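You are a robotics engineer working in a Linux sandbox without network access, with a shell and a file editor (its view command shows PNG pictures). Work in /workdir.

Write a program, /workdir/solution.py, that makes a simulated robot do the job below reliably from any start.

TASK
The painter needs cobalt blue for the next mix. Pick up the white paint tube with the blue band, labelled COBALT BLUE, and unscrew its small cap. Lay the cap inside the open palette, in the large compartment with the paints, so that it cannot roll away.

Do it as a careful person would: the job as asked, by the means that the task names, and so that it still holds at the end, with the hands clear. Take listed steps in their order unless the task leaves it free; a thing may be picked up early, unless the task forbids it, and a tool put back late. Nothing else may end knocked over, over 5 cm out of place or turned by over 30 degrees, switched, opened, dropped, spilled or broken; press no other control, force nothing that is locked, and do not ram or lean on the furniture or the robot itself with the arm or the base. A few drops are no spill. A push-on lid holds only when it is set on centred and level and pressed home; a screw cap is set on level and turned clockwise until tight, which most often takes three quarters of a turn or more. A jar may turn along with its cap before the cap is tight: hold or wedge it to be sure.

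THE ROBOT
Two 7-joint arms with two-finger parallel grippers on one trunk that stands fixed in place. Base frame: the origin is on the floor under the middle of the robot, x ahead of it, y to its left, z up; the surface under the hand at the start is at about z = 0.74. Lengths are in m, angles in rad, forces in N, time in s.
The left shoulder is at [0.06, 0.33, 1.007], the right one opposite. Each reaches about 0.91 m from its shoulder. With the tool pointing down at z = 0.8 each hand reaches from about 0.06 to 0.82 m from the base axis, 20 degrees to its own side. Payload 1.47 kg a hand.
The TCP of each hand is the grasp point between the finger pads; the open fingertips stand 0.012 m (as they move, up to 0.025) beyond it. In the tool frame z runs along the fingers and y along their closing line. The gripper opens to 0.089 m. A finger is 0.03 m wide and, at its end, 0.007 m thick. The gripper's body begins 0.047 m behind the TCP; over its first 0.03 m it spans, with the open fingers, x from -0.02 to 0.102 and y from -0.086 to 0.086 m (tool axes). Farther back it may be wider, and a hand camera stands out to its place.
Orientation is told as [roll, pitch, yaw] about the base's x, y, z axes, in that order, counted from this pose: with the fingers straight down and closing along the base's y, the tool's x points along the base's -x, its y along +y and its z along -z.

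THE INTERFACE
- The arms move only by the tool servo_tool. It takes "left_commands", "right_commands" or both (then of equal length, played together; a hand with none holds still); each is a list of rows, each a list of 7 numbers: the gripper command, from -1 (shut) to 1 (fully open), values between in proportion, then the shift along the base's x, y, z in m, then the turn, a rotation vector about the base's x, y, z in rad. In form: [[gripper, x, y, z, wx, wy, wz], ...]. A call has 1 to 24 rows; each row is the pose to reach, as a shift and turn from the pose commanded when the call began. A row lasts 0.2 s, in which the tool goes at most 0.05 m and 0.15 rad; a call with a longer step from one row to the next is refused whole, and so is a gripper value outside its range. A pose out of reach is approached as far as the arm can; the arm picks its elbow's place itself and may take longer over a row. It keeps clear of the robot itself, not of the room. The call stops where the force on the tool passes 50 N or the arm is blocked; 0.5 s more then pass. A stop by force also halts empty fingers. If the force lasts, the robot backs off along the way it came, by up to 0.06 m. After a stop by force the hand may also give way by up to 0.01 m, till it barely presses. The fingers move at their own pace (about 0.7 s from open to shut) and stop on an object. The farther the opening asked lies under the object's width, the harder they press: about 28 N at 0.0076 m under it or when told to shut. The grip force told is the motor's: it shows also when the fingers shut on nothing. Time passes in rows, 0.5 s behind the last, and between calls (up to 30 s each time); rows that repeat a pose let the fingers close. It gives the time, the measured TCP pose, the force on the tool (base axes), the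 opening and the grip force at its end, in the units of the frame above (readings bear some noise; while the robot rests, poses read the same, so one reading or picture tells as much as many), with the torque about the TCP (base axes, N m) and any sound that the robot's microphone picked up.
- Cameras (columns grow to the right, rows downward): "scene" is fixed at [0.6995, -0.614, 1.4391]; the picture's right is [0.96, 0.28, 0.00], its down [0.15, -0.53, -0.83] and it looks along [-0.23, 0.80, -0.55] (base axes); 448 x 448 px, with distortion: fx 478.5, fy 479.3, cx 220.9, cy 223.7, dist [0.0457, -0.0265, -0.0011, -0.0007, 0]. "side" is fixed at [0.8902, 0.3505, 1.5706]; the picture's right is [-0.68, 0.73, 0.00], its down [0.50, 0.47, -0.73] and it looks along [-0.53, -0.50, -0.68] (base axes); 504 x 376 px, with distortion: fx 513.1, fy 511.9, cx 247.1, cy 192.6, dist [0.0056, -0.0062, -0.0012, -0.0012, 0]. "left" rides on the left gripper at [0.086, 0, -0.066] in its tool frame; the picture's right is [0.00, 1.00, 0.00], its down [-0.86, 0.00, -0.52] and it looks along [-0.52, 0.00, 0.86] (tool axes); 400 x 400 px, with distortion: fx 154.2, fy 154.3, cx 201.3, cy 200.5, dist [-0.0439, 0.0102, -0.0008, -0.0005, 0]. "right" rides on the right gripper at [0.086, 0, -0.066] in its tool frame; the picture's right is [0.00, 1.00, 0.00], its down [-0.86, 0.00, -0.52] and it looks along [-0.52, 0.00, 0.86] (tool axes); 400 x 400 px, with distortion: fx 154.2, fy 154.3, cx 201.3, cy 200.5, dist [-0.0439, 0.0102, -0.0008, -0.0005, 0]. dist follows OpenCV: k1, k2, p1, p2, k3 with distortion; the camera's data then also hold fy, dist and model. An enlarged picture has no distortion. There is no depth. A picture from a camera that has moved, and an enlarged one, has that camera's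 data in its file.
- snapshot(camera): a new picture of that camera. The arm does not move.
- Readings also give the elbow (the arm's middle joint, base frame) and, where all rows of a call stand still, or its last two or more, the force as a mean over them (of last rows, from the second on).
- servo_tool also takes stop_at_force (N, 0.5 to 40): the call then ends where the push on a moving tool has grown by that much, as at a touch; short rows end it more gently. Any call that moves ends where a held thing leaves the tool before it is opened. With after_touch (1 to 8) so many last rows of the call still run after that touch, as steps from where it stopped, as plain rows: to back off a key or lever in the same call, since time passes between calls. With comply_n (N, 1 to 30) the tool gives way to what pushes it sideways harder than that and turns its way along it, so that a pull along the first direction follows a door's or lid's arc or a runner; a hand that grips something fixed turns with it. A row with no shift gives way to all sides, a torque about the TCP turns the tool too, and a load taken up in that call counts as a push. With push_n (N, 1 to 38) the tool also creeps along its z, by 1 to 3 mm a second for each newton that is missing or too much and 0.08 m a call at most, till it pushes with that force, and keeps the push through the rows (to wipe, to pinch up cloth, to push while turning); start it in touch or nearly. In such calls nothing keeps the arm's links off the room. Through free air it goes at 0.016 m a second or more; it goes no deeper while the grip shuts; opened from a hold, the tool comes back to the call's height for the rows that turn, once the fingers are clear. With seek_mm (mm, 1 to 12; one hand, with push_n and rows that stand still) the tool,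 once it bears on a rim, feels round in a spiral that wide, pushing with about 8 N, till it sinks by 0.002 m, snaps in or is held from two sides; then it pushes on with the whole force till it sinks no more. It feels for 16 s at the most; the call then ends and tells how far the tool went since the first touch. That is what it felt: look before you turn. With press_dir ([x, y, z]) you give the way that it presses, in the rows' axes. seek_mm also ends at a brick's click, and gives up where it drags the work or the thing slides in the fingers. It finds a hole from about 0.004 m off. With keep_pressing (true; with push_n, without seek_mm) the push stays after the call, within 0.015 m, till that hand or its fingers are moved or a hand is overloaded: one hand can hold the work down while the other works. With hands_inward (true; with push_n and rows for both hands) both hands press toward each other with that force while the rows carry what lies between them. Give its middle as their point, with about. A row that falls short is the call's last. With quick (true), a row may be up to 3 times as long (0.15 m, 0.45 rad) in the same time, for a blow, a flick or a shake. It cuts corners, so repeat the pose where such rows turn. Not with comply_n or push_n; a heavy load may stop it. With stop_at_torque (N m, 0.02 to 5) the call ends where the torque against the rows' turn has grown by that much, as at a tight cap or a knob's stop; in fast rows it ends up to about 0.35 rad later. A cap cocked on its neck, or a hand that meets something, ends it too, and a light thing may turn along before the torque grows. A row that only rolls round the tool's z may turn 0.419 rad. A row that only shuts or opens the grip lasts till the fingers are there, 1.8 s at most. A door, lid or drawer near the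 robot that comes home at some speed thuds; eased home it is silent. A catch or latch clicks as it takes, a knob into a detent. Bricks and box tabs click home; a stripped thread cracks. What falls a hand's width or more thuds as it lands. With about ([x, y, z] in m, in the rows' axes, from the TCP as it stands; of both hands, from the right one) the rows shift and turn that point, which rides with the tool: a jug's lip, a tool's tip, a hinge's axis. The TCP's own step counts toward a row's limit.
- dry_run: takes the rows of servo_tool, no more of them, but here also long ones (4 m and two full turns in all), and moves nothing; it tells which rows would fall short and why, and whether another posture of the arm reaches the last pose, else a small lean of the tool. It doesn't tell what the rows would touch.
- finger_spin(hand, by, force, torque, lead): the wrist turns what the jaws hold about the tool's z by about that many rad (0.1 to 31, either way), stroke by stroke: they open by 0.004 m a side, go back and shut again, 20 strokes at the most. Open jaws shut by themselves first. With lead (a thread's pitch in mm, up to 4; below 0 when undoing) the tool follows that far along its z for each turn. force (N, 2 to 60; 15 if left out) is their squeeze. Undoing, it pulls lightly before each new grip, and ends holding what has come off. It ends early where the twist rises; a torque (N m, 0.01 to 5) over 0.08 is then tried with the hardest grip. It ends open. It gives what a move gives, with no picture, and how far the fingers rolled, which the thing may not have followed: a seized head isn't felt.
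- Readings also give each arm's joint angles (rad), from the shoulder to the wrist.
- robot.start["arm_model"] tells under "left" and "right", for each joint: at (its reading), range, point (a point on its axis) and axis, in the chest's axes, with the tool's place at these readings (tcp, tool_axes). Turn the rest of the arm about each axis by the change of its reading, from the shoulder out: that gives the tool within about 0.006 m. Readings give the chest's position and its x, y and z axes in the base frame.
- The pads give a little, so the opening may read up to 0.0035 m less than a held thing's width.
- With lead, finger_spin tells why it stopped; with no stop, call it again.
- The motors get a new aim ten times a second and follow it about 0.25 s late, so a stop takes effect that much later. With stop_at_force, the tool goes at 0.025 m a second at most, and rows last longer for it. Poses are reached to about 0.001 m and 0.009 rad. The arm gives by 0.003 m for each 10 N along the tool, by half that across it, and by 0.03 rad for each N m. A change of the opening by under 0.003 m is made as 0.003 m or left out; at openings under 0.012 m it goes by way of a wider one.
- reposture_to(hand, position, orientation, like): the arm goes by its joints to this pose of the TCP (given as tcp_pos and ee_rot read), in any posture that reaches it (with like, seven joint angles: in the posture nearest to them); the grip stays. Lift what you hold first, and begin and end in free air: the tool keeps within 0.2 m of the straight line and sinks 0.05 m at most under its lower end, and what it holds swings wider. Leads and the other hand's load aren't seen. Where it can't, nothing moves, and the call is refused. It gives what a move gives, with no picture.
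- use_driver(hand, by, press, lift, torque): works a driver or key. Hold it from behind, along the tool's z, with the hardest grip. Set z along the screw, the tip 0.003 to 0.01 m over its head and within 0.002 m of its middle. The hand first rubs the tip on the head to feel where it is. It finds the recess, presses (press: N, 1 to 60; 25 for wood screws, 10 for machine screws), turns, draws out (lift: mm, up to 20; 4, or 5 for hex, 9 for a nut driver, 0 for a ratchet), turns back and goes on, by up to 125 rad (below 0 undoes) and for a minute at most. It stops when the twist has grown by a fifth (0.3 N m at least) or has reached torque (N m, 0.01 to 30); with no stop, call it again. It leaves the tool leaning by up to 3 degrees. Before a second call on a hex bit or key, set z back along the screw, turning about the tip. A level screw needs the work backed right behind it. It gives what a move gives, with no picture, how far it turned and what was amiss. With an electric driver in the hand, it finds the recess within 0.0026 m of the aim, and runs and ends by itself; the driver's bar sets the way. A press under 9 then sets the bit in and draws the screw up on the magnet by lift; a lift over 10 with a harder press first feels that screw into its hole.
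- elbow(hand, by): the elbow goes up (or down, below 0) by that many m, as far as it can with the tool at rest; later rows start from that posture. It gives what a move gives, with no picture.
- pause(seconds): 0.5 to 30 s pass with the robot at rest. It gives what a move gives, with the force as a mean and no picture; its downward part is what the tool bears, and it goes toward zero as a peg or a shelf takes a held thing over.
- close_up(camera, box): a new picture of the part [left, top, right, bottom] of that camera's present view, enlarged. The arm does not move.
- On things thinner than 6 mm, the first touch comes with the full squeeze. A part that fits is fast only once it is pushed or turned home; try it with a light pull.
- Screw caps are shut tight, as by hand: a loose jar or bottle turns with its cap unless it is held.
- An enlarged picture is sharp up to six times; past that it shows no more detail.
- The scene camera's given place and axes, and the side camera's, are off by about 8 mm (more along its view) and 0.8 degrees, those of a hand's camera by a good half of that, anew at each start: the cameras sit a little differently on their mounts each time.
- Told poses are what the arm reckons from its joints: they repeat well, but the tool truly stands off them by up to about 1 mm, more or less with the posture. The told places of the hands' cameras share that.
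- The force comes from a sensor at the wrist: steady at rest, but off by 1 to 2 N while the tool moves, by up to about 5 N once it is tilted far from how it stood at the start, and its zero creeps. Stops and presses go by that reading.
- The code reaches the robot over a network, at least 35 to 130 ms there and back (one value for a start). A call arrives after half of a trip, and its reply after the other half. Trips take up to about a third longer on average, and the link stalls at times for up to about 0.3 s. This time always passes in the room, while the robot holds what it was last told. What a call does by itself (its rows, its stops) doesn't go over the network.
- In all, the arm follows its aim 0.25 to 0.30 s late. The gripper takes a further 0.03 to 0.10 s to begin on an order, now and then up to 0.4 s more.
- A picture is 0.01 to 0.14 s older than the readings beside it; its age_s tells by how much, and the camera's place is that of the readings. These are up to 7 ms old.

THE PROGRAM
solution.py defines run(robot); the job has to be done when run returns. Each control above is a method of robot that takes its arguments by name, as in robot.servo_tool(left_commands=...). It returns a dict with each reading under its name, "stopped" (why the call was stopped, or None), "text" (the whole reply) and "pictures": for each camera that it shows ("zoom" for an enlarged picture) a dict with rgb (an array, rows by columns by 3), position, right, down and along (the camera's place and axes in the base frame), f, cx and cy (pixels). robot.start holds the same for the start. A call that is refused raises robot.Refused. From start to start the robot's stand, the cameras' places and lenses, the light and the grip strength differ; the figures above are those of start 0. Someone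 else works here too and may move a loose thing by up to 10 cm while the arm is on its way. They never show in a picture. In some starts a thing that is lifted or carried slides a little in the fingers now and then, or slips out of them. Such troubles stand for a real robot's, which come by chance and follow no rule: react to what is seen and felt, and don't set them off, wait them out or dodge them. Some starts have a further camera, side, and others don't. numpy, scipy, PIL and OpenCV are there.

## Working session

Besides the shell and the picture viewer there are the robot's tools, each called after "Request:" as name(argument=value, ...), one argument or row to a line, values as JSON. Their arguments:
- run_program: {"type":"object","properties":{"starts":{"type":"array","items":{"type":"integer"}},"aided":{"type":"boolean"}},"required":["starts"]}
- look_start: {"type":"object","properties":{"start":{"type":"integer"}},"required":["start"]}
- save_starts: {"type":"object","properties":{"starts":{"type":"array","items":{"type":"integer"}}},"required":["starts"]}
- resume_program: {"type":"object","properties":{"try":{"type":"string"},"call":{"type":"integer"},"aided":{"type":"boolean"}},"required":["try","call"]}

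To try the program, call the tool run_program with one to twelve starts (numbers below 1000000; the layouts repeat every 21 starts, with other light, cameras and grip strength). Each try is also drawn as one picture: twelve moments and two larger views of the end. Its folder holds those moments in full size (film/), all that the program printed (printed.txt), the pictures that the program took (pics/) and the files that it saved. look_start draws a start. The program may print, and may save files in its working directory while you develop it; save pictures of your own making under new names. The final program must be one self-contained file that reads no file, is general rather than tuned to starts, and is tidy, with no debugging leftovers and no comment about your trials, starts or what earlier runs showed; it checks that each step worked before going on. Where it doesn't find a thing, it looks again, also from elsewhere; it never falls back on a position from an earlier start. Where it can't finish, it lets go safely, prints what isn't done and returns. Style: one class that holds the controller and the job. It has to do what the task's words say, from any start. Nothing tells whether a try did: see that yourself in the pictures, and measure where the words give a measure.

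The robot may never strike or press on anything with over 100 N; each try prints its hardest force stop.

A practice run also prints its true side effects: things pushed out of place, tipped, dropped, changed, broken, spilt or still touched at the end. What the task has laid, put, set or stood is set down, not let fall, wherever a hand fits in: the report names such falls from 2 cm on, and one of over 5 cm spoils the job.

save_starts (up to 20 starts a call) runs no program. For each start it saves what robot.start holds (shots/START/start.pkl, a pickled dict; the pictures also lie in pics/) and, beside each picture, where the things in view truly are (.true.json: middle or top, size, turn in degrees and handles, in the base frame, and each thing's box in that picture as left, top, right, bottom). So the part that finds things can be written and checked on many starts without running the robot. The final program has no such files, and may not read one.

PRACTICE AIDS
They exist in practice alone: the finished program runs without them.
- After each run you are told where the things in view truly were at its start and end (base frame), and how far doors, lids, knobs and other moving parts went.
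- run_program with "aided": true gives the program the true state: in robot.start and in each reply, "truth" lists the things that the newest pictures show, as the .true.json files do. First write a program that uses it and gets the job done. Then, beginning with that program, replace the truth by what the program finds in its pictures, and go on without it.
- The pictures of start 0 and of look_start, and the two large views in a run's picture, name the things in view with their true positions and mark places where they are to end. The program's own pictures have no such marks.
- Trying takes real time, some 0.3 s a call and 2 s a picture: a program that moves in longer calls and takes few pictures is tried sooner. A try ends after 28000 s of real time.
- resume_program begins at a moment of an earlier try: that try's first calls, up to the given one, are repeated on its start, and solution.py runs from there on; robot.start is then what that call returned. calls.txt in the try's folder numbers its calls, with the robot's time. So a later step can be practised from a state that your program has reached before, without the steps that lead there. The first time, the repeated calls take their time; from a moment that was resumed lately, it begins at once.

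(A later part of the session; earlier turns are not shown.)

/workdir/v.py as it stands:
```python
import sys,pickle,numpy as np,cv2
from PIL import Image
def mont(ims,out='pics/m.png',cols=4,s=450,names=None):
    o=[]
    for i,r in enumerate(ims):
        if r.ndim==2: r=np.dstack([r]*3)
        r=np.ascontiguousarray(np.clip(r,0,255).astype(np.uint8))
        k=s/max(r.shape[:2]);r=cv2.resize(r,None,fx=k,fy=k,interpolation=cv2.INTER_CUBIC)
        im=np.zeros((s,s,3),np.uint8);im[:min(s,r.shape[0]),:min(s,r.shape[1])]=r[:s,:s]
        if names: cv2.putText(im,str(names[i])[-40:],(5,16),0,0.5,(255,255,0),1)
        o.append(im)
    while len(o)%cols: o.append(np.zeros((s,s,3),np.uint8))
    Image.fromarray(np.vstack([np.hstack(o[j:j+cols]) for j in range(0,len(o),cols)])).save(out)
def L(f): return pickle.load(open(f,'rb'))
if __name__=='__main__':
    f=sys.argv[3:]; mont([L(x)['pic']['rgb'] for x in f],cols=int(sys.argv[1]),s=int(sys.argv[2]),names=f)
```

```bash
cd /workdir; for s in 3 8; do echo == $s; grep 'REL right paint\|REL left\|HEARD\|stopped in\|SHOT held\|SHOT off$' runs/011_start$s/printed.txt | sed -E 's/(move [a-z]+ \[[^]]*\]) \[[^]]*\] \[[^]]*\]/\1/' | cut -c1-190; done; for s in 1 2 4 5 6 7; do echo == $s; grep 'REL right paint' runs/011_start$s/printed.txt | sed -n '3p;5p;13p;15p' | cut -c26- | tr '\n' '|'; echo; grep 'REL left' runs/011_start$s/printed.txt | sed -n '7p;15p;16p' | cut -c23- | tr '\n' '|'; echo; grep -o "'stopped': [^,]*\|'right_gripper_width.*'right_j\|'fingers rolled.*" runs/011_start$s/printed.txt | tr '\n' ' '; echo; done
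```

```text
== 3
     REL right paint tube [28.   0.1 18.8] -180.0 82 t 27.6
     REL right paint tube [28.4 -0.2 18.4] -180.0 82 t 28.6
     REL right paint tube [27.7 -0.3 18.9] -180.0 82 t 29.6
     REL right paint tube [27.3 -0.  18.6] -180.0 82 t 30.6
     REL right paint tube [27.8  0.3 18.2] 179.0 40 t 33.0
SHOT held
     REL right paint tube [27.5  0.3 18.4] 179.0 40 t 35.3
     REL right paint tube [27.7  0.1 18.1] 179.0 40 t 36.3
     REL left tube cap [-0.1  0.2 40. ] 179.0 40 t 36.3
     REL right paint tube [27.6  0.1 18.2] 179.0 40 t 37.8
     REL left tube cap [ 0.5 -0.2 18.8] 179.0 40 t 37.8
     REL right paint tube [27.7  0.1 18.1] 179.0 40 t 38.8
     REL left tube cap [ 0.4 -0.1 18.9] 179.0 40 t 38.8
     REL right paint tube [27.6  0.1 18.2] 179.0 40 t 39.8
     REL left tube cap [ 0.4 -0.1 18.9] 179.0 40 t 39.8
     REL right paint tube [27.5  0.2 19.1] 179.0 40 t 43.0
     REL left tube cap [ 0.5 -0.2 19.1] -131.0 39 t 43.0
     REL right paint tube [27.2  0.3 18.5] 179.0 40 t 43.8
     REL left tube cap [ 0.2  0.  18.5] -131.0 39 t 43.8
     REL right paint tube [28. -0. 19.] 179.0 39 t 93.3
     REL left tube cap [ 0.2 -0.3 16. ] 177.0 40 t 93.3
SHOT off
     REL right paint tube [28. -0. 19.] 179.0 39 t 94.8
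     REL left tube cap [ 0.3  0.  16.6] 177.0 40 t 94.8
move right [0.4747, 0.0268, 0.7986] F [0.3, -0.5, 0.1] w 0.0228 0.1 stopped in row 7 (right hand): the held thing left the tool; the commanded pose is now the measured one
     REL left tube cap [ 0.4 -0.3 16.7] 177.0 40 t 96.7
move right [0.4762, 0.0278, 0.7929] F [-0.1, -0.1, 0.3] w 0.0228 0.1 stopped in row 4 (right hand): the force on the tool changed by as much as was asked; the commanded pose now lies on the 
     REL left tube cap [ 0.3 -0.3 16.8] 177.0 40 t 98.1
     REL left tube cap [ 0.3 -0.3 16.8] 177.0 40 t 99.3
     REL left tube cap [ 0.3 -0.3 16.8] 177.0 40 t 100.5
     REL left tube cap [ 0.3 -0.3 16.9] 177.0 40 t 103.7
     REL left tube cap [ 0.5 -0.1 16.5] 37.0 39 t 107.9
     REL left tube cap [ 0.6 -0.3 16.1] -29.0 36 t 111.9
     REL left tube cap [ 0.3  0.5 16. ] -30.0 36 t 113.9
move left [0.797, -0.0708, 0.9264] F [1.2, -0.3, 1.1] w 0.0173 27.0 stopped in row 13 (left hand): the force on the tool changed by as much as was asked; the commanded pose now lies on the r
     REL left tube cap [-0.3 -0.1 16.2] -29.0 36 t 117.1
     REL left tube cap [ 0.4 -0.8 28.6] -26.0 0 t 118.2
== 8
     REL right paint tube [28.2 -0.2 18.8] -180.0 82 t 25.3
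     REL right paint tube [28.1 -0.3 18.8] -180.0 82 t 26.6
     REL right paint tube [28.1  0.8 19.1] -180.0 82 t 27.6
     REL right paint tube [28.1  0.4 18.7] -180.0 82 t 28.6
HEARD thud
move right [0.4402, 0.0005, 0.8453] F [0.5, -0.3, -0.1] w 0.0136 0.2 stopped in row 8 (right hand): the held thing left the tool; the commanded pose is now the measured one
SHOT held
move left [0.4824, 0.0474, 0.7926] F [3.8, 0.0, 2.2] w 0.0388 0.1 stopped in row 7 (left hand): the force on the tool passed its limit at 95 N (the readings are from after the stop); the com
     REL left tube cap [  3.6 -21.6  54.6] 159.0 82 t 35.0
move left [0.483, 0.0519, 0.795] F [1.7, 2.0, 4.1] w 0.0396 0.1 stopped in row 1 (left hand): the force on the tool changed by as much as was asked; the commanded pose now lies on the row's 
SHOT off
move right [0.4302, 0.0323, 0.7653] F [0.0, -0.2, 0.4] w 0.0108 0.0 stopped in row 9 (right hand): the force on the tool changed by as much as was asked; the commanded pose now lies on the r
move left [0.7471, -0.0709, 0.9267] F [0.8, -0.2, 1.0] w 0.0 22.4 stopped in row 13 (left hand): the force on the tool changed by as much as was asked; the commanded pose now lies on the row
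== 1
 [27.9  0.1 18.4] -180.0 82 t 29.5| [29.4 -0.4 17.9] 180.0 40 t 33.0| [28.9  0.1 17.9] -180.0 39 t 94.8| [28.6  0.1 18.5] -180.0 81 t 98.8|
 [-0.6 -0.1 17.9] 178.0 42 t 94.8| [ 0.4  1.  17.2] -27.0 35 t 115.1| [ 0.3  1.  17.9] -27.0 35 t 117.2|
'stopped': 'it has come off its thread and is still held' 'right_gripper_width': 0.0263, 'right_finger_force': 12.9, 'right_j 'fingers rolled': -11.519, 'strokes': 5} 
== 2
 [27.6  0.6 18.7] -179.0 82 t 30.4| [27.2  0.7 18.5] -179.0 40 t 33.8| [27.7  0.7 18.8] -180.0 38 t 96.5| [26.9  0.5 19.3] 180.0 80 t 100.5|
 [ 0.2 -0.1 16.5] 178.0 41 t 96.5| [-0.9  0.4 14.2] -30.0 35 t 116.5| [-0.8 -0.1 14.7] -31.0 34 t 118.6|
'stopped': 'it has come off its thread and is still held' 'right_gripper_width': 0.0268, 'right_finger_force': 10.8, 'right_j 'fingers rolled': -11.519, 'strokes': 5} 
== 4
 [27.8  0.7 18.4] -179.0 82 t 28.8| [26.2  0.4 18.3] -179.0 40 t 32.1| [26.8  0.3 18.3] -179.0 40 t 93.5| [28.   0.3 18.1] -179.0 82 t 97.4|
 [ 0.4  0.3 18.7] 179.0 40 t 93.5| [ 0.6 -0.3 18.1] -26.0 35 t 113.8| [ 0.4 -0.5 18.4] -27.0 35 t 115.8|
'stopped': 'it has come off its thread and is still held' 'right_gripper_width': 0.0267, 'right_finger_force': 13.5, 'right_j 'fingers rolled': -11.519, 'strokes': 5} 
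== 5
 [27.6 -0.1 18.9] -180.0 82 t 30.9| [27.4  0.4 18.9] -179.0 40 t 34.3| [27.8 -0.2 18.5] -179.0 38 t 96.6| [28.   0.1 19.1] -180.0 80 t 100.5|
 [-0.7  0.2 16.8] 175.0 41 t 96.6| [-0.2 -0.8 17.2] -34.0 34 t 116.6| [-0.1 -0.2 17.1] -34.0 34 t 118.7|
'stopped': 'it has come off its thread and is still held' 'right_gripper_width': 0.028, 'right_finger_force': 7.8, 'right_j 'fingers rolled': -11.519, 'strokes': 5} 
== 6
 [26.9  0.1 19. ] 180.0 82 t 30.5| [26.7  0.3 18.6] 179.0 41 t 34.0| [26.8 -0.7 18.2] 179.0 40 t 95.8| [26.4  0.1 19.3] 179.0 82 t 99.8|
 [-0.7  0.6 19.3] 177.0 41 t 95.8| [-0.5  0.3 19.6] -30.0 35 t 114.9| [-0.7  0.  19.1] -30.0 35 t 117.1|
'stopped': 'it has come off its thread and is still held' 'right_gripper_width': 0.0272, 'right_finger_force': 10.1, 'right_j 'fingers rolled': -11.519, 'strokes': 5} 
== 7
 [27.5  0.1 18.2] -180.0 82 t 28.6| [27.1  0.2 17.9] -180.0 40 t 31.8| [27.1  0.3 17.7] 180.0 40 t 93.0| [27.2  0.2 18.4] 180.0 81 t 96.8|
 [-0.4 -0.5 18.9] 178.0 40 t 93.0| [ 4.4 -0.1 17.6] -27.0 34 t 113.1| [ 4.2 -0.7 17.5] -27.0 34 t 115.1|
'stopped': 'it has come off its thread and is still held' 'right_gripper_width': 0.0276, 'right_finger_force': 9.0, 'right_j 'fingers rolled': -11.519, 'strokes': 5} 
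```

```bash
cd /workdir; for s in 1 2 3 4 5 6 7; do echo -n "$s: "; grep '^move right' runs/011_start$s/printed.txt | sed -E 's/.* w ([0-9.]+) ([0-9.]+).*/\1:\2/' | sed -n '1p;3p;6,12p' | tr '\n' ' '; grep -o "'right_gripper_width.*'right_j" runs/011_start$s/printed.txt; done; python3 v.py 6 300 runs/011_start{1,2,3,4,5,6}/laid.pkl runs/011_start{1,2,3,4,5,6}/cap1.pkl runs/011_start{1,2,3,4,5,6}/held.pkl runs/011_start{1,2,3,4,5,6}/fl40.pkl
```

```text
1: 0.0396:0.0 0.0577:0.0 0.0337:0.0 0.0255:27.6 0.0255:27.6 0.0255:27.5 0.0263:12.5 0.0263:12.8 0.0263:12.5 'right_gripper_width': 0.0263, 'right_finger_force': 12.9, 'right_j
2: 0.04:0.0 0.0581:0.2 0.0341:0.0 0.0255:28.0 0.0255:27.1 0.0255:28.5 0.0268:10.5 0.0268:10.6 0.0268:10.5 'right_gripper_width': 0.0268, 'right_finger_force': 10.8, 'right_j
3: 0.0405:0.1 0.0584:0.1 0.0345:0.0 0.026:26.9 0.026:26.5 0.026:27.5 0.0276:10.1 0.0228:0.1 0.0228:0.1 'right_gripper_width': 0.0271, 'right_finger_force': 9.4, 'right_j
4: 0.0397:0.1 0.0583:0.0 0.0335:0.0 0.0257:27.3 0.0257:27.3 0.0257:27.8 0.0267:12.8 0.0267:13.2 0.0267:13.1 'right_gripper_width': 0.0267, 'right_finger_force': 13.5, 'right_j
5: 0.0404:0.2 0.0584:0.1 0.0344:0.0 0.0268:20.7 0.0268:20.9 0.0268:21.5 0.028:7.4 0.028:8.2 0.028:8.1 'right_gripper_width': 0.028, 'right_finger_force': 7.8, 'right_j
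6: 0.04:0.1 0.0579:0.1 0.0339:0.0 0.0256:27.4 0.0256:27.0 0.0256:27.1 0.0272:10.4 0.0272:10.2 0.0272:10.3 'right_gripper_width': 0.0272, 'right_finger_force': 10.1, 'right_j
7: 0.0401:0.0 0.058:0.1 0.034:0.0 0.0264:21.2 0.0268:20.0 0.0264:20.9 0.0276:8.6 0.0276:9.3 0.0276:8.6 'right_gripper_width': 0.0276, 'right_finger_force': 9.0, 'right_j
```

View /workdir/pics/m.png

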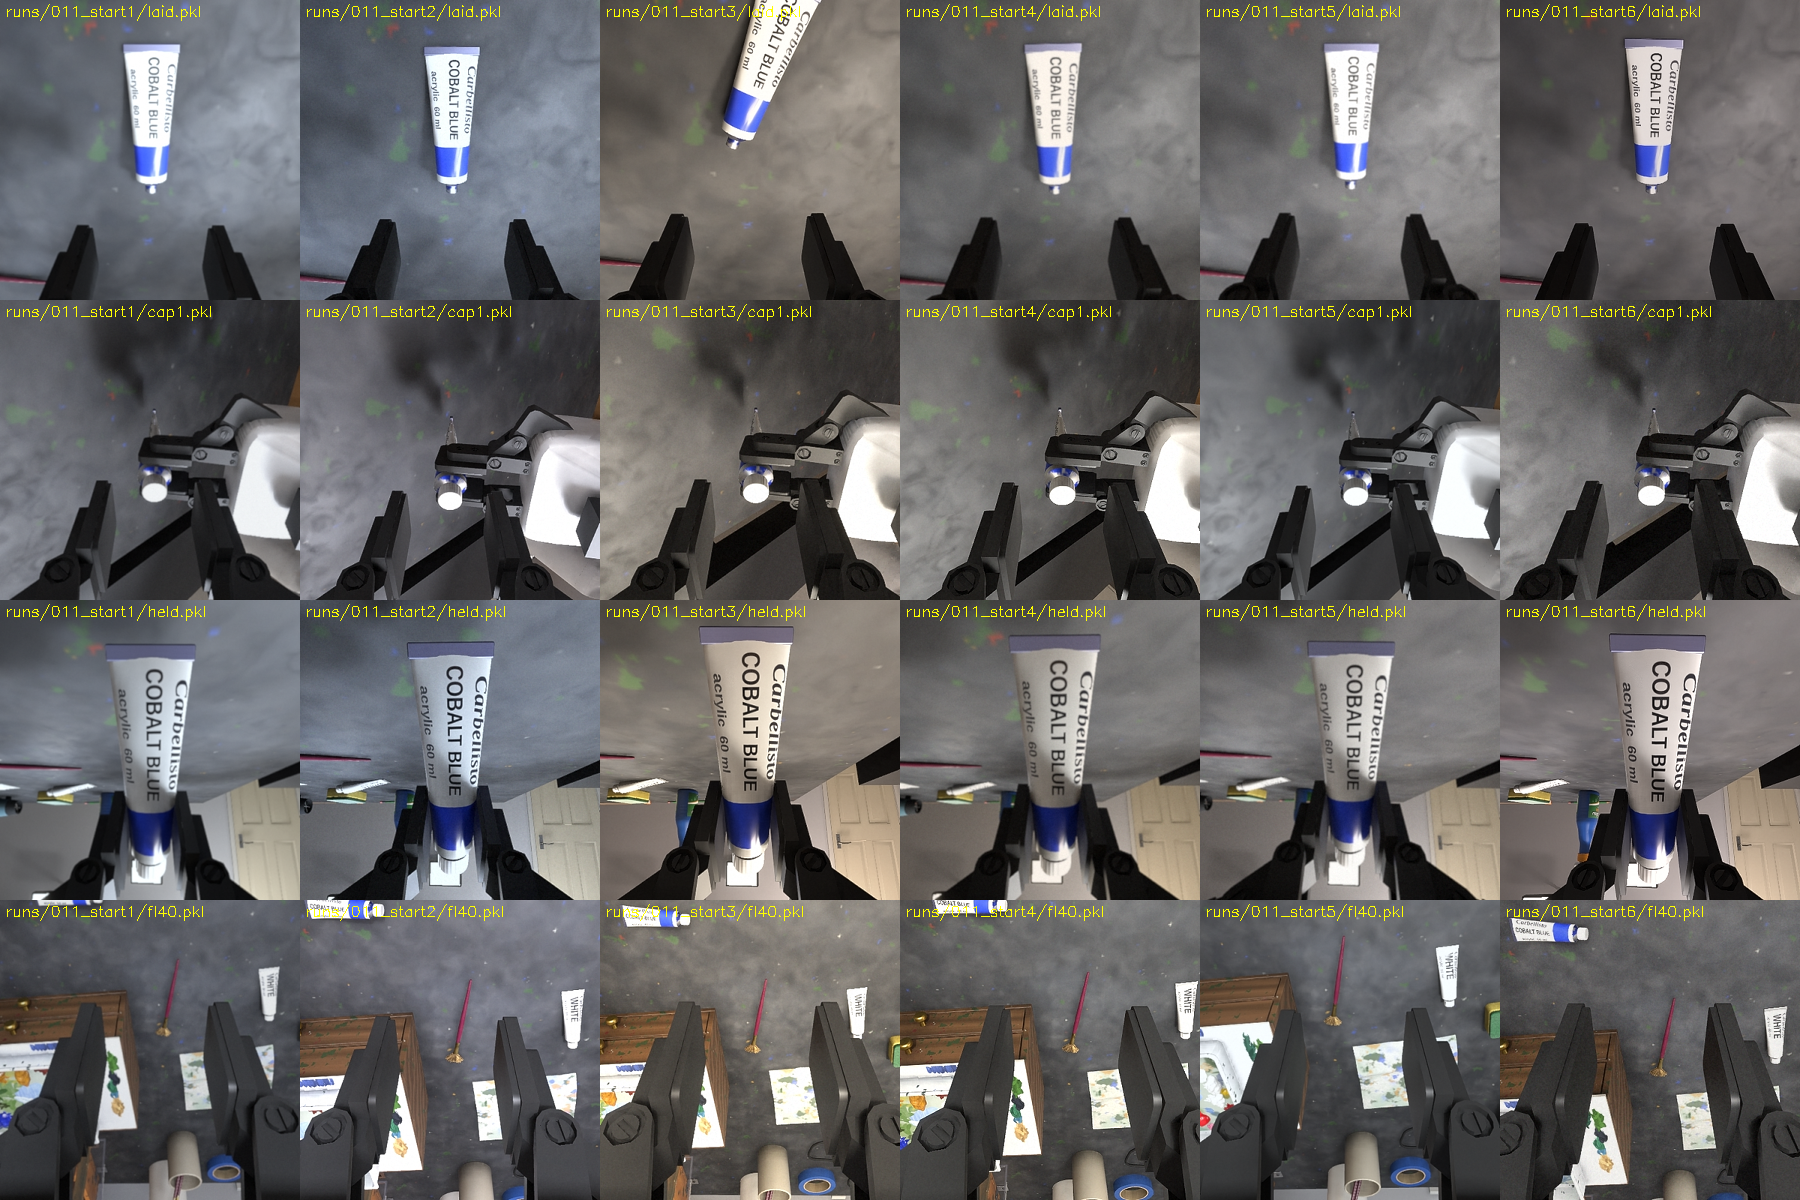

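```bash
cd /workdir; cat > per.py <<'E'
import numpy as np, cv2, pickle
from scipy import ndimage
from scipy.spatial.transform import Rotation as Rot
R0=np.diag([-1.,1.,-1.])
def pose(st,h): return np.array(st[h+'_tcp_pos']), Rot.from_euler('xyz',st[h+'_ee_rot']).as_matrix()@R0
def project(pic,P):
    d=(np.asarray(P)-pic['position'])@np.array([pic['right'],pic['down'],pic['along']]).T
    z=np.maximum(d[...,2],1e-3); x,y=np.clip(d[...,0]/z,-3,3),np.clip(d[...,1]/z,-3,3)
    k1,k2,p1,p2,k3=pic.get('dist',np.zeros(5)); r=np.minimum(x*x+y*y,4)
    s=1+r*(k1+r*(k2+r*k3))
    x,y=x*s+2*p1*x*y+p2*(r+2*x*x),y*s+p1*(r+2*y*y)+2*p2*x*y
    return np.stack([pic['cx']+pic['f']*x,pic['cy']+pic.get('fy',pic['f'])*y],-1)
def tip(w): return np.sqrt(0.055**2-(w/2-0.009)**2)-0.030
def contrast(pic,curves,blur):
    uv=project(pic,curves)
    sig=max(1.0,blur*pic['f']/np.linalg.norm(curves.reshape(-1,3).mean(0)-pic['position']))
    g=cv2.GaussianBlur(np.log(pic['rgb'].astype(np.float32).min(2)+25),(0,0),sig)
    gy,gx=np.gradient(g*sig*2.5)
    mid=(uv[...,1:,:]+uv[...,:-1,:])/2; t=np.diff(uv,axis=-2); t/=np.linalg.norm(t,axis=-1,keepdims=True)+1e-9
    at=[mid[...,1],mid[...,0]]
    e=ndimage.map_coordinates(gx,at,order=1)*t[...,1]-ndimage.map_coordinates(gy,at,order=1)*t[...,0]
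    return np.tanh(e/0.5).reshape(len(curves),-1).mean(1)
def search(score,centre,span,scale=1.0):
    centre=np.array(centre,float); span=np.array(span,float)
    for step in (0.0015,0.0005,0.00015):
        ax=[np.arange(-s,s+1e-9,step) if s>0 else [0.] for s in np.ceil(span/step)*step]
        g=centre+np.stack(np.meshgrid(*ax,indexing='ij'),-1).reshape(-1,len(centre))
        sc=score(g,step*0.7); centre=g[sc.argmax()]; span=np.minimum(span,step*1.5)
    return centre,sc.max()
def finger_curves(w,n=7):
    z=tip(w); out=[]
    for s in (1,-1):
        a,b=w/2,w/2+0.007
        for p,q in (((0.015,b,z-0.008),(0.015,b,z-0.002)),((0.0143,b-0.001,z-0.0007),(0.0143,a+0.002,z-0.0007)),((0.012,a,z),(-0.012,a,z)),((-0.015,a,z-0.003),(-0.015,a,z-0.025))):
            c=np.linspace(p,q,n)*[1,s,1]; out.append(c[::-s])
    return np.array(out)
def calibrate(pic,st,h):
    p,R=pose(st,h); C=finger_curves(st[h+'_gripper_width'])
    return search(lambda g,b:contrast(pic,p+(C-g[:,None,None])@R.T,b),[0,0,0],[0.012]*3)
def draw(pic,curves,col=(255,0,0),im=None,k=2):
    if im is None: im=cv2.resize(pic['rgb'],None,fx=k,fy=k,interpolation=cv2.INTER_CUBIC)
    for c in curves: cv2.polylines(im,[np.round(((project(pic,c)+0.5)*k-0.5)*8).astype(np.int32)],False,col,1,cv2.LINE_AA,3)
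    return im
E
cat > t1.py <<'E'
from per import *; from v import *
import time
ims=[];nm=[]
for run in ['009_start0']+['011_start%d'%i for i in range(1,9)]:
    for h,names in (('right',['fr40','tube1','tube2','tube3','laid']),('left',['fl40','pal1','pal2z','cap1'])):
        s=run+' '+h
        for n in names:
            d=L(f'runs/{run}/{n}.pkl'); t=time.time(); o,sc=calibrate(d['pic'],d['st'],h)
            s+=f' | {n} {np.round(o*1000,1)} {sc:.2f}'
            if run in('009_start0','011_start1') and n in('tube1','fl40','cap1'):
                p,R=pose(d['st'],h); ims.append(draw(d['pic'],p+(finger_curves(d['st'][h+'_gripper_width'])-o)@R.T,k=3)[400:,200:1000]); nm.append(run+n)
        print(s)
print(time.time()-t)
mont(ims,cols=3,s=600,names=nm)
E
python3 t1.py
```

```text
009_start0 right | fr40 [-3.2 -3.5 -5. ] 0.47 | tube1 [-2.7 -3.8 -5.7] 0.87 | tube2 [-3.  -3.9 -5.9] 0.84 | tube3 [-2.4 -3.2 -5.6] 0.54 | laid [-2.7 -3.  -3.9] 0.87
009_start0 left | fl40 [-2.  -3.2  6. ] 0.55 | pal1 [-2.2 -2.   5.6] 0.86 | pal2z [-2.  -1.9  6.2] 0.76 | cap1 [10.2  2.8 -8.7] 0.32
011_start1 right | fr40 [ 2.6  0.5 -0.4] 0.35 | tube1 [ 4.5  0.3 -2.7] 0.73 | tube2 [ 4.5  0.5 -3.2] 0.73 | tube3 [ 4.5  0.8 -2.6] 0.52 | laid [ 5.2  1.1 -2.1] 0.69
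011_start1 left | fl40 [ 0.8 -1.2 -5.3] 0.47 | pal1 [ 1.5  0.1 -4.9] 0.73 | pal2z [ 2.  -0.4 -5.5] 0.67 | cap1 [-7.  -2.5  3.3] 0.33
011_start2 right | fr40 [ 3.1 -0.2 -4.8] 0.44 | tube1 [ 3.1 -0.4 -5.8] 0.85 | tube2 [ 2.5 -0.3 -6.2] 0.83 | tube3 [ 3.6 -0.2 -6.2] 0.55 | laid [ 3.2  0.3 -4.9] 0.82
011_start2 left | fl40 [ 9.6  3.  -8.2] 0.49 | pal1 [ 8.8  2.5 -7.4] 0.86 | pal2z [10.   2.8 -7.9] 0.82 | cap1 [ 9.3  2.8 -8.9] 0.38
011_start3 right | fr40 [ 0.2  1.5 -7.1] 0.45 | tube1 [-2.5  2.  -3.5] 0.89 | tube2 [-2.9  1.6 -3.8] 0.87 | tube3 [-2.7  2.1 -2.8] 0.56 | laid [-2.5  1.8 -3. ] 0.86
011_start3 left | fl40 [-4.1 -1.8 -0.5] 0.57 | pal1 [-3.  -1.5  0.3] 0.84 | pal2z [-3.  -1.4  0.6] 0.79 | cap1 [-7.7 -3.   5.6] 0.39
011_start4 right | fr40 [-2.1 -0.8 -0.4] 0.33 | tube1 [-0.7 -1.7 -3. ] 0.76 | tube2 [-0.9 -2.  -3.5] 0.76 | tube3 [-0.2 -2.2 -3. ] 0.50 | laid [ 0.2 -1.4 -1.9] 0.73
011_start4 left | fl40 [-2.9 -5.4  0.8] 0.55 | pal1 [-2.  -5.2  1.6] 0.80 | pal2z [-1.7 -6.9  0.4] 0.72 | cap1 [11.8  4.5  3.3] 0.42
011_start5 right | fr40 [  3.9   1.3 -11.3] 0.37 | tube1 [  3.6   0.7 -11.2] 0.84 | tube2 [  3.3   0.5 -11.5] 0.81 | tube3 [  3.6   1.  -11.2] 0.51 | laid [  4.1   1.3 -10.7] 0.80
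011_start5 left | fl40 [ 3.1 -0.  -6. ] 0.33 | pal1 [ 4.8 -0.7 -4.7] 0.85 | pal2z [ 5.2 -1.2 -5.1] 0.85 | cap1 [ 4.8 -0.4 -5.7] 0.48
011_start6 right | fr40 [-0.9 -1.   1.8] 0.51 | tube1 [-1.  -0.9  1.5] 0.84 | tube2 [-1.5 -1.4  1.3] 0.81 | tube3 [-0.4 -0.7  2.1] 0.60 | laid [-1.3 -0.7  2.6] 0.84
011_start6 left | fl40 [-6.   1.5  3.8] 0.62 | pal1 [-4.8  0.8  3.9] 0.87 | pal2z [-5.   0.3  4. ] 0.76 | cap1 [ 3.2  4.8 -7.2] 0.38
011_start7 right | fr40 [-3.7  1.3 -2.8] 0.40 | tube1 [-2.   1.  -4.4] 0.84 | tube2 [-2.2  0.6 -4.7] 0.83 | tube3 [-2.   1.1 -4.5] 0.51 | laid [-2.4  0.6 -4.3] 0.82
011_start7 left | fl40 [-1.2 -2.9  0.6] 0.42 | pal1 [-0.9 -1.7  1.5] 0.77 | pal2z [-1.5 -1.9  1.6] 0.65 | cap1 [12.8  7.5  3.6] 0.37
011_start8 right | fr40 [-9.6  7.6  1.7] 0.34 | tube1 [-7.2  6.8 -0.2] 0.81 | tube2 [-7.2  7.3 -0.7] 0.77 | tube3 [-7.   7.  -0.5] 0.48 | laid [-6.8  7.2 -0.4] 0.79
011_start8 left | fl40 [-0.   1.   0.6] 0.56 | pal1 [0.3 2.6 1.3] 0.86 | pal2z [1.3 2.1 0.1] 0.81 | cap1 [12.8 11.6  6.1] 0.37
0.11475920677185059
```

View /workdir/pics/m.png

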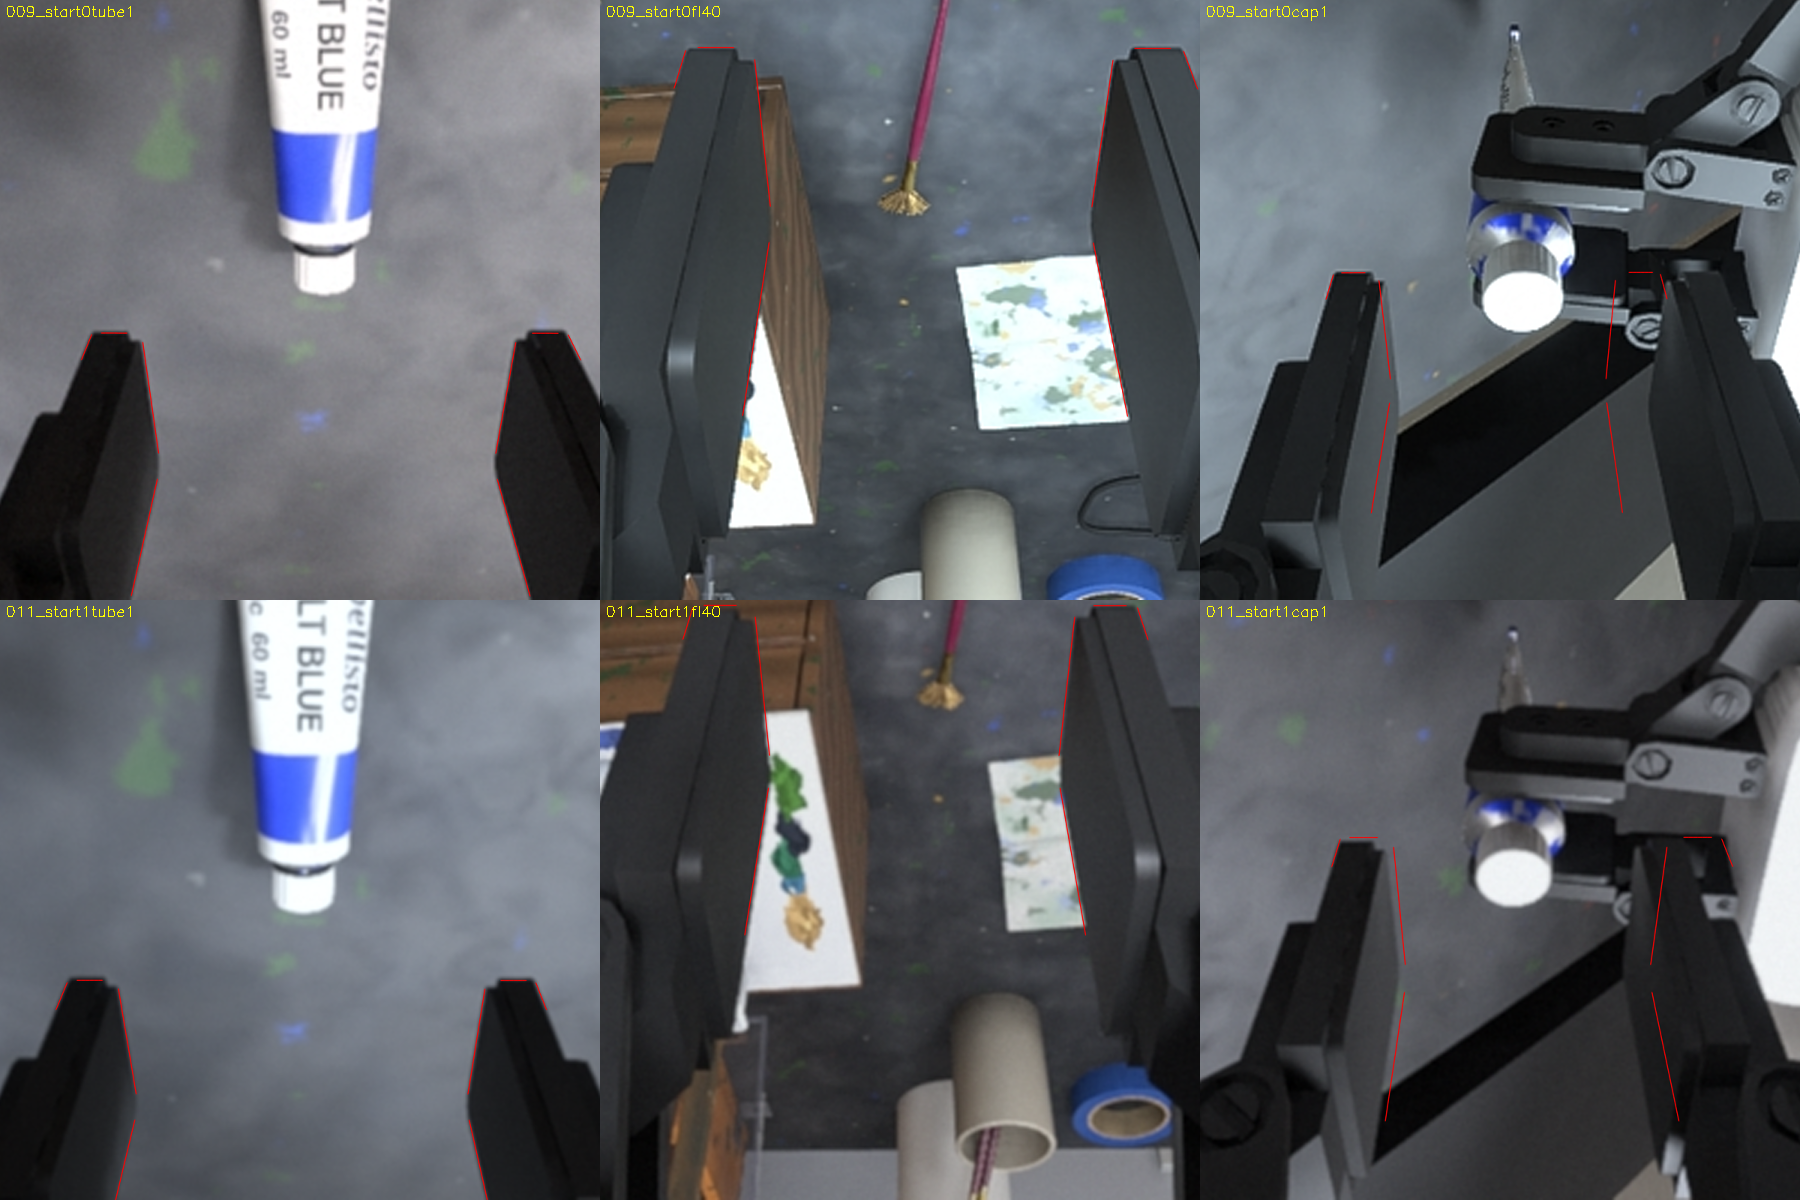

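```bash
cd /workdir; cat >> per.py <<'E'
def fixed(d,h,o):
    pic=dict(d['pic']); pic['position']=pic['position']+pose(d['st'],h)[1]@o; return pic
def ring(axis,r=0.0088,n=33):
    a=np.cross(axis,[1,0,0.01]); a/=np.linalg.norm(a); b=np.cross(axis,a); t=np.linspace(0,2*np.pi,n)[:,None]
    return r*(np.cos(t)*a+np.sin(t)*b)
def plan_view(pic,centre,half,z,res):
    xs=centre[0]+np.arange(-half[0],half[0],res); ys=centre[1]+np.arange(-half[1],half[1],res)
    P=np.stack(np.meshgrid(xs,ys,[z],indexing='ij'),-1)[:,:,0]
    uv=project(pic,P).astype(np.float32)
    return cv2.remap(pic['rgb'],uv[...,0],uv[...,1],cv2.INTER_LINEAR).astype(np.float32),P[...,:2]
def find_tube(pic,centre=(0.45,0.0),half=(0.28,0.45),res=0.001,dbg=None):
    im,XY=plan_view(pic,centre,half,0.760,res)
    seen=im.sum(2)>0
    if seen.sum()<1000: return None
    grey=np.median(im[seen],0); im=im/grey
    r,g,b=im.transpose(2,0,1)
    blue=(b>1.45*np.maximum(r,g))&(b>0.7)
    blue=ndimage.binary_closing(blue,iterations=3)
    lab,n=ndimage.label(blue); best=None
    lo=im.min(2)
    for i,sl in enumerate(ndimage.find_objects(lab),1):
        idx=np.argwhere(lab[sl]==i)+[sl[0].start,sl[1].start]
        if not 200<len(idx)<1600: continue
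        m=cv2.moments(cv2.convexHull(idx.astype(np.int32))); c=np.array([m['m10'],m['m01']])/m['m00']
        a=np.radians(np.arange(0,360,0.5))[:,None,None]
        s=np.arange(18,64,2.)[None,:,None]; hw=13.6+s*0.08
        def at(t): return ndimage.map_coordinates(lo,[c[0]-s*np.cos(a)-t*np.sin(a),c[1]-s*np.sin(a)+t*np.cos(a)],order=1).mean((1,2))
        inside=at(hw*np.linspace(-1,1,15)); out=np.maximum(at(hw+np.arange(1,10)),at(-hw-np.arange(1,10)))
        sc=(inside-out)/(inside+out+0.1); k=sc.argmax()
        if dbg is not None: dbg.append((len(idx),round(sc[k],2),XY[0,0]+c*res))
        if best is None or sc[k]>best[0]: best=(sc[k],XY[0,0]+c*res,a[k,0,0],len(idx))
    return best
E
cat > t2.py <<'E'
from per import *; from v import *
np.set_printoptions(suppress=True,linewidth=200)
def T(d): return {t['name']:t for t in d['truth'] if not (t['name'] in ('paint tube','tube cap') and t['centre'][1]>0.3 and t['centre'][0]>0.6)}
ims=[];nm=[]
for run in ['009_start0']+['011_start%d'%i for i in range(1,8)]:
    o=np.mean([calibrate(d['pic'],d['st'],'left')[0] for d in (L(f'runs/{run}/pal1.pkl'),L(f'runs/{run}/pal2z.pkl'))],0)
    s=run
    for n in ('cap1','cap2','cap3'):
        d=L(f'runs/{run}/{n}.pkl'); pic=fixed(d,'left',o); p,R=pose(d['st'],'right')
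        ax=R@[-np.cos(0.14),0,-np.sin(0.14)]; C=ring(ax)
        q,sc=search(lambda g,b:contrast(pic,(p+g@R.T)[:,None]+C,b),[-0.033,0,0.010],[0.015,0,0.015])
        top=np.array(T(d)['tube cap']['centre'])+ax*0.006
        s+=f' | {np.round(q*1000,1)} err {np.round(1000*(q-R.T@(top-p)),1)} {sc:.2f}'
        if n=='cap2': ims.append(draw(pic,[p+R@q+C],k=3)[450:900,400:850]); nm.append(run)
    print(s)
for run in ['009_start0']+['011_start%d'%i for i in range(1,9)]:
    d=L(f'runs/{run}/tube1.pkl'); o=calibrate(d['pic'],d['st'],'right')[0]; s=run
    for n in ('tube1','tube2','tube3','laid'):
        d=L(f'runs/{run}/{n}.pkl'); pic=fixed(d,'right',o); t=T(d).get('paint tube'); p,R=pose(d['st'],'right')
        f=find_tube(pic,p,(0.15,0.15))
        if f is None or t is None: s+=' none'; continue
        y=np.radians(t['yaw']-90); e=f[1]-t['centre'][:2]
        s+=f' | {f[0]:.2f} {f[3]} along {1000*(e@[np.cos(y),np.sin(y)]):.1f} lat {1000*(e@[-np.sin(y),np.cos(y)]):.1f} yaw {(np.degrees(f[2]-y)+180)%360-180:.1f}'
    print(s)
mont(ims,cols=4,s=350,names=nm)
import json
for i in range(0,32):
    d=L(f'shots/{i}/start.pkl'); t=json.load(open(f'shots/{i}/pics/000_right.true.json'))['things'][0]; s=str(i)
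    for c in ('left','right','scene'):
        dbg=[];f=find_tube(d['pictures'][c],dbg=dbg)
        s+=' | none' if f is None else f' | {f[0]:.2f} {f[3]} {np.round(1000*(f[1]-t["centre"][:2]))} {np.degrees(f[2]):.0f} {sorted(float(x[1]) for x in dbg)[:-1][-1:]}'[:42]
    print(s)
E
python3 t2.py
```

```text
009_start0 | [-32.4   0.   11. ] err [ 1.6 -0.2  0.8] 0.82 | [-32.5   0.   10.5] err [1.2 0.1 0.6] 0.86 | [-32.8   0.   10.3] err [0.9 0.1 0.3] 0.89
011_start1 | [-30.   0.  11.] err [1.4 0.2 1.2] 0.80 | [-30.2   0.   10.8] err [1.1 0.2 1.1] 0.85 | [-30.9   0.   10.6] err [0.5 0.1 0.9] 0.84
011_start2 | [-34.6   0.   10.3] err [-1.5 -1.   0.1] 0.84 | [-34.5   0.   10.1] err [-1.4 -1.  -0.1] 0.86 | [-33.6   0.    9.7] err [-0.5 -1.  -0.6] 0.83
011_start3 | [-33.2   0.   10.3] err [ 0.1 -0.6 -0. ] 0.86 | [-32.5   0.   10.5] err [ 0.6 -0.4  0.4] 0.87 | [-32.6   0.   10.5] err [ 0.5 -0.4  0.4] 0.88
011_start4 | [-35.4   0.   11. ] err [-0.6 -1.   1. ] 0.87 | [-35.3   0.   10.8] err [-0.5 -0.9  0.9] 0.85 | [-34.5   0.   11. ] err [-0.5 -0.9  1.7] 0.82
011_start5 | [-32.3   0.   11.1] err [ 0.8 -0.4  0.8] 0.84 | [-32.5   0.   11.3] err [ 0.5 -0.3  1.1] 0.87 | [-31.7   0.   11.2] err [ 1.4 -0.3  0.9] 0.86
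011_start6 | [-32.2   0.   11.3] err [1.7 0.8 1.4] 0.85 | [-32.4   0.   11.1] err [2.3 0.8 0.6] 0.87 | [-32.    0.   11.6] err [2.6 0.8 1. ] 0.89
011_start7 | [-31.9   0.    9.5] err [1.3 0.  0.7] 0.80 | [-32.    0.    9.6] err [ 1.8 -0.1  0.2] 0.83 | [-32.2   0.    9.8] err [ 1.8 -0.   0.3] 0.83
009_start0 | 0.22 586 along 26.0 lat -0.0 yaw 0.0 | 0.23 669 along 26.1 lat 0.3 yaw -4.0 | 0.30 620 along 27.4 lat 0.6 yaw 1.0 | 0.20 620 along -26.2 lat 1.3 yaw 177.5
011_start1 | 0.23 554 along 24.1 lat -0.4 yaw -0.5 | 0.26 658 along 24.6 lat 0.1 yaw -4.0 | 0.34 601 along 25.3 lat 0.6 yaw 0.5 | 0.21 351 along 24.1 lat -7.1 yaw -10.5
011_start2 | 0.24 619 along 25.7 lat -0.8 yaw 0.0 | 0.26 679 along 25.4 lat -0.3 yaw -4.5 | 0.34 636 along 26.6 lat 0.0 yaw -5.5 | 0.23 602 along 25.7 lat -1.5 yaw 0.5
011_start3 | 0.24 645 along 26.0 lat -0.6 yaw 0.0 | 0.25 687 along 25.5 lat 0.5 yaw -4.5 | 0.34 672 along 27.8 lat 0.4 yaw 0.0 | 0.23 580 along 25.9 lat -0.6 yaw 1.0
011_start4 | 0.25 634 along 25.8 lat -1.2 yaw -2.5 | 0.27 656 along 25.5 lat -0.2 yaw -4.0 | 0.33 603 along 26.9 lat 0.8 yaw -4.5 | 0.25 629 along 26.6 lat -1.3 yaw 0.0
011_start5 | 0.22 377 along 24.8 lat -5.1 yaw -10.0 | 0.28 650 along 25.0 lat 0.6 yaw -4.5 | 0.35 613 along 26.2 lat 0.6 yaw -5.5 | 0.25 632 along 25.2 lat 0.0 yaw -0.5
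011_start6 | 0.26 644 along 25.1 lat 0.9 yaw 0.0 | 0.28 675 along 25.4 lat 0.9 yaw -4.5 | 0.33 646 along 27.9 lat 0.6 yaw 0.0 | 0.27 654 along 25.1 lat 0.3 yaw 0.0
011_start7 | 0.19 373 along 25.8 lat -5.6 yaw -9.5 | 0.24 664 along 25.7 lat 0.5 yaw -4.0 | 0.32 631 along 26.7 lat 0.8 yaw -4.5 | 0.20 386 along 25.2 lat -5.1 yaw -7.5
011_start8 | 0.30 649 along 26.4 lat -0.3 yaw 0.0 | 0.29 655 along 26.2 lat -0.3 yaw -5.0 | 0.35 622 along 26.4 lat 0.6 yaw -6.0 | 0.26 632 along 26.5 lat 1.4 yaw 2.5
0 | 0.36 681 [-5. 24.] 86 [] | 0.27 316 [ 0. 26.] 74 [] | 0.30 707 [187. 148.] 104 [0.28999999165
1 | 0.40 737 [-5. 27.] 88 [] | 0.28 325 [10. 20.] 74 [] | 0.36 671 [ 7. 34.] 94 []
2 | 0.46 704 [ 6. 23.] 86 [] | 0.33 331 [ 9. 22.] 76 [] | 0.40 750 [-2. 11.] 92 []
3 | 0.42 732 [-9. 28.] 86 [] | 0.33 690 [-7. 18.] 86 [] | 0.28 734 [-3. 32.] 90 [0.25]
4 | 0.44 768 [-5. 32.] 87 [] | 0.31 370 [ 5. 24.] 76 [] | 0.32 723 [-7. 31.] 90 [0.30000001192092
5 | 0.45 689 [ 2. 24.] 88 [] | 0.36 628 [-2. 17.] 86 [] | 0.30 579 [-14.  27.] 94 []
6 | 0.43 754 [-8. 23.] 86 [] | 0.30 335 [ 3. 25.] 74 [] | 0.36 828 [-2. 25.] 94 []
7 | 0.45 723 [-3. 27.] 88 [] | 0.31 326 [ 3. 19.] 75 [] | 0.39 602 [10. 42.] 90 [0.37000000476837
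8 | 0.44 734 [-3. 20.] 88 [] | 0.31 350 [ 1. 15.] 74 [] | 0.28 699 [ 1. 43.] 94 []
9 | 0.42 790 [-10.  26.] 86 [] | 0.29 571 [ 3. 24.] 84 [] | 0.24 705 [-13.  20.] 92 []
10 | 0.45 739 [ 2. 30.] 87 [] | 0.27 374 [ 5. 30.] 74 [] | 0.30 683 [4. 8.] 92 []
11 | 0.44 734 [-8. 19.] 87 [] | 0.29 301 [ 1. 25.] 74 [] | 0.30 768 [ 5. 24.] 96 []
12 | 0.41 769 [-3. 22.] 86 [] | 0.25 271 [14. 26.] 76 [] | 0.23 610 [10. 20.] 91 [0.15000000596046
13 | 0.40 719 [-1. 30.] 87 [] | 0.29 316 [ 2. 31.] 76 [] | 0.27 441 [10. 34.] 80 []
14 | 0.47 716 [-2. 23.] 87 [] | 0.36 673 [-6. 22.] 88 [] | 0.25 665 [-2. 31.] 92 []
15 | 0.44 676 [-1. 24.] 88 [] | 0.28 409 [ 7. 34.] 75 [] | 0.22 670 [-13.  36.] 92 []
16 | 0.40 749 [-3. 23.] 86 [] | 0.31 343 [13. 24.] 76 [] | 0.33 697 [13. 13.] 94 []
17 | 0.41 699 [-6. 18.] 87 [] | 0.28 345 [ 7. 31.] 76 [] | 0.22 670 [12. 20.] 93 []
18 | 0.35 715 [-0. 19.] 87 [] | 0.28 264 [-1. 20.] 74 [] | 0.28 634 [ 7. 14.] 90 [0.21999999880790
19 | 0.43 737 [ 1. 26.] 88 [] | 0.29 334 [ 1. 28.] 75 [] | 0.38 642 [-4. 15.] 90 [0.37999999523162
20 | 0.40 700 [ 1. 30.] 88 [] | 0.19 243 [-3. 28.] 75 [] | 0.21 666 [23. 37.] 92 []
21 | 0.31 658 [-3. 26.] 86 [] | 0.28 335 [ 1. 22.] 74 [] | 0.22 411 [12. 28.] 78 []
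22 | 0.38 740 [-7. 24.] 86 [] | 0.26 286 [ 1. 34.] 74 [] | 0.29 639 [-8. 26.] 92 []
23 | 0.38 704 [ 6. 20.] 87 [] | 0.26 264 [-0. 27.] 75 [] | 0.21 370 [-3. 26.] 84 []
24 | 0.43 741 [-9. 26.] 86 [] | 0.25 287 [18. 26.] 72 [] | 0.24 420 [ 0. 37.] 82 []
25 | 0.36 709 [-2. 20.] 87 [] | 0.31 335 [ 2. 20.] 77 [] | 0.30 680 [16. 13.] 90 [0.15000000596046
26 | 0.35 677 [-9. 25.] 87 [] | 0.29 327 [ 1. 27.] 74 [] | 0.40 711 [ 218. -118.] 105 [0.400000005
27 | 0.43 762 [-1. 18.] 86 [] | 0.26 282 [-5. 26.] 74 [] | 0.23 414 [ 2. 34.] 78 []
28 | 0.43 717 [-4. 26.] 88 [] | 0.30 361 [ 4. 18.] 76 [] | 0.35 769 [0. 9.] 96 []
29 | 0.40 740 [-0. 27.] 88 [] | 0.20 218 [ 8. 30.] 74 [] | 0.40 614 [14. 29.] 91 [0.38999998569488
30 | 0.39 749 [ 1. 22.] 86 [] | 0.26 317 [ 2. 20.] 74 [] | 0.25 446 [ 1. 42.] 78 []
31 | 0.48 769 [-4. 17.] 88 [] | 0.30 391 [ 2. 29.] 77 [] | 0.25 682 [ 4. 11.] 92 []
```

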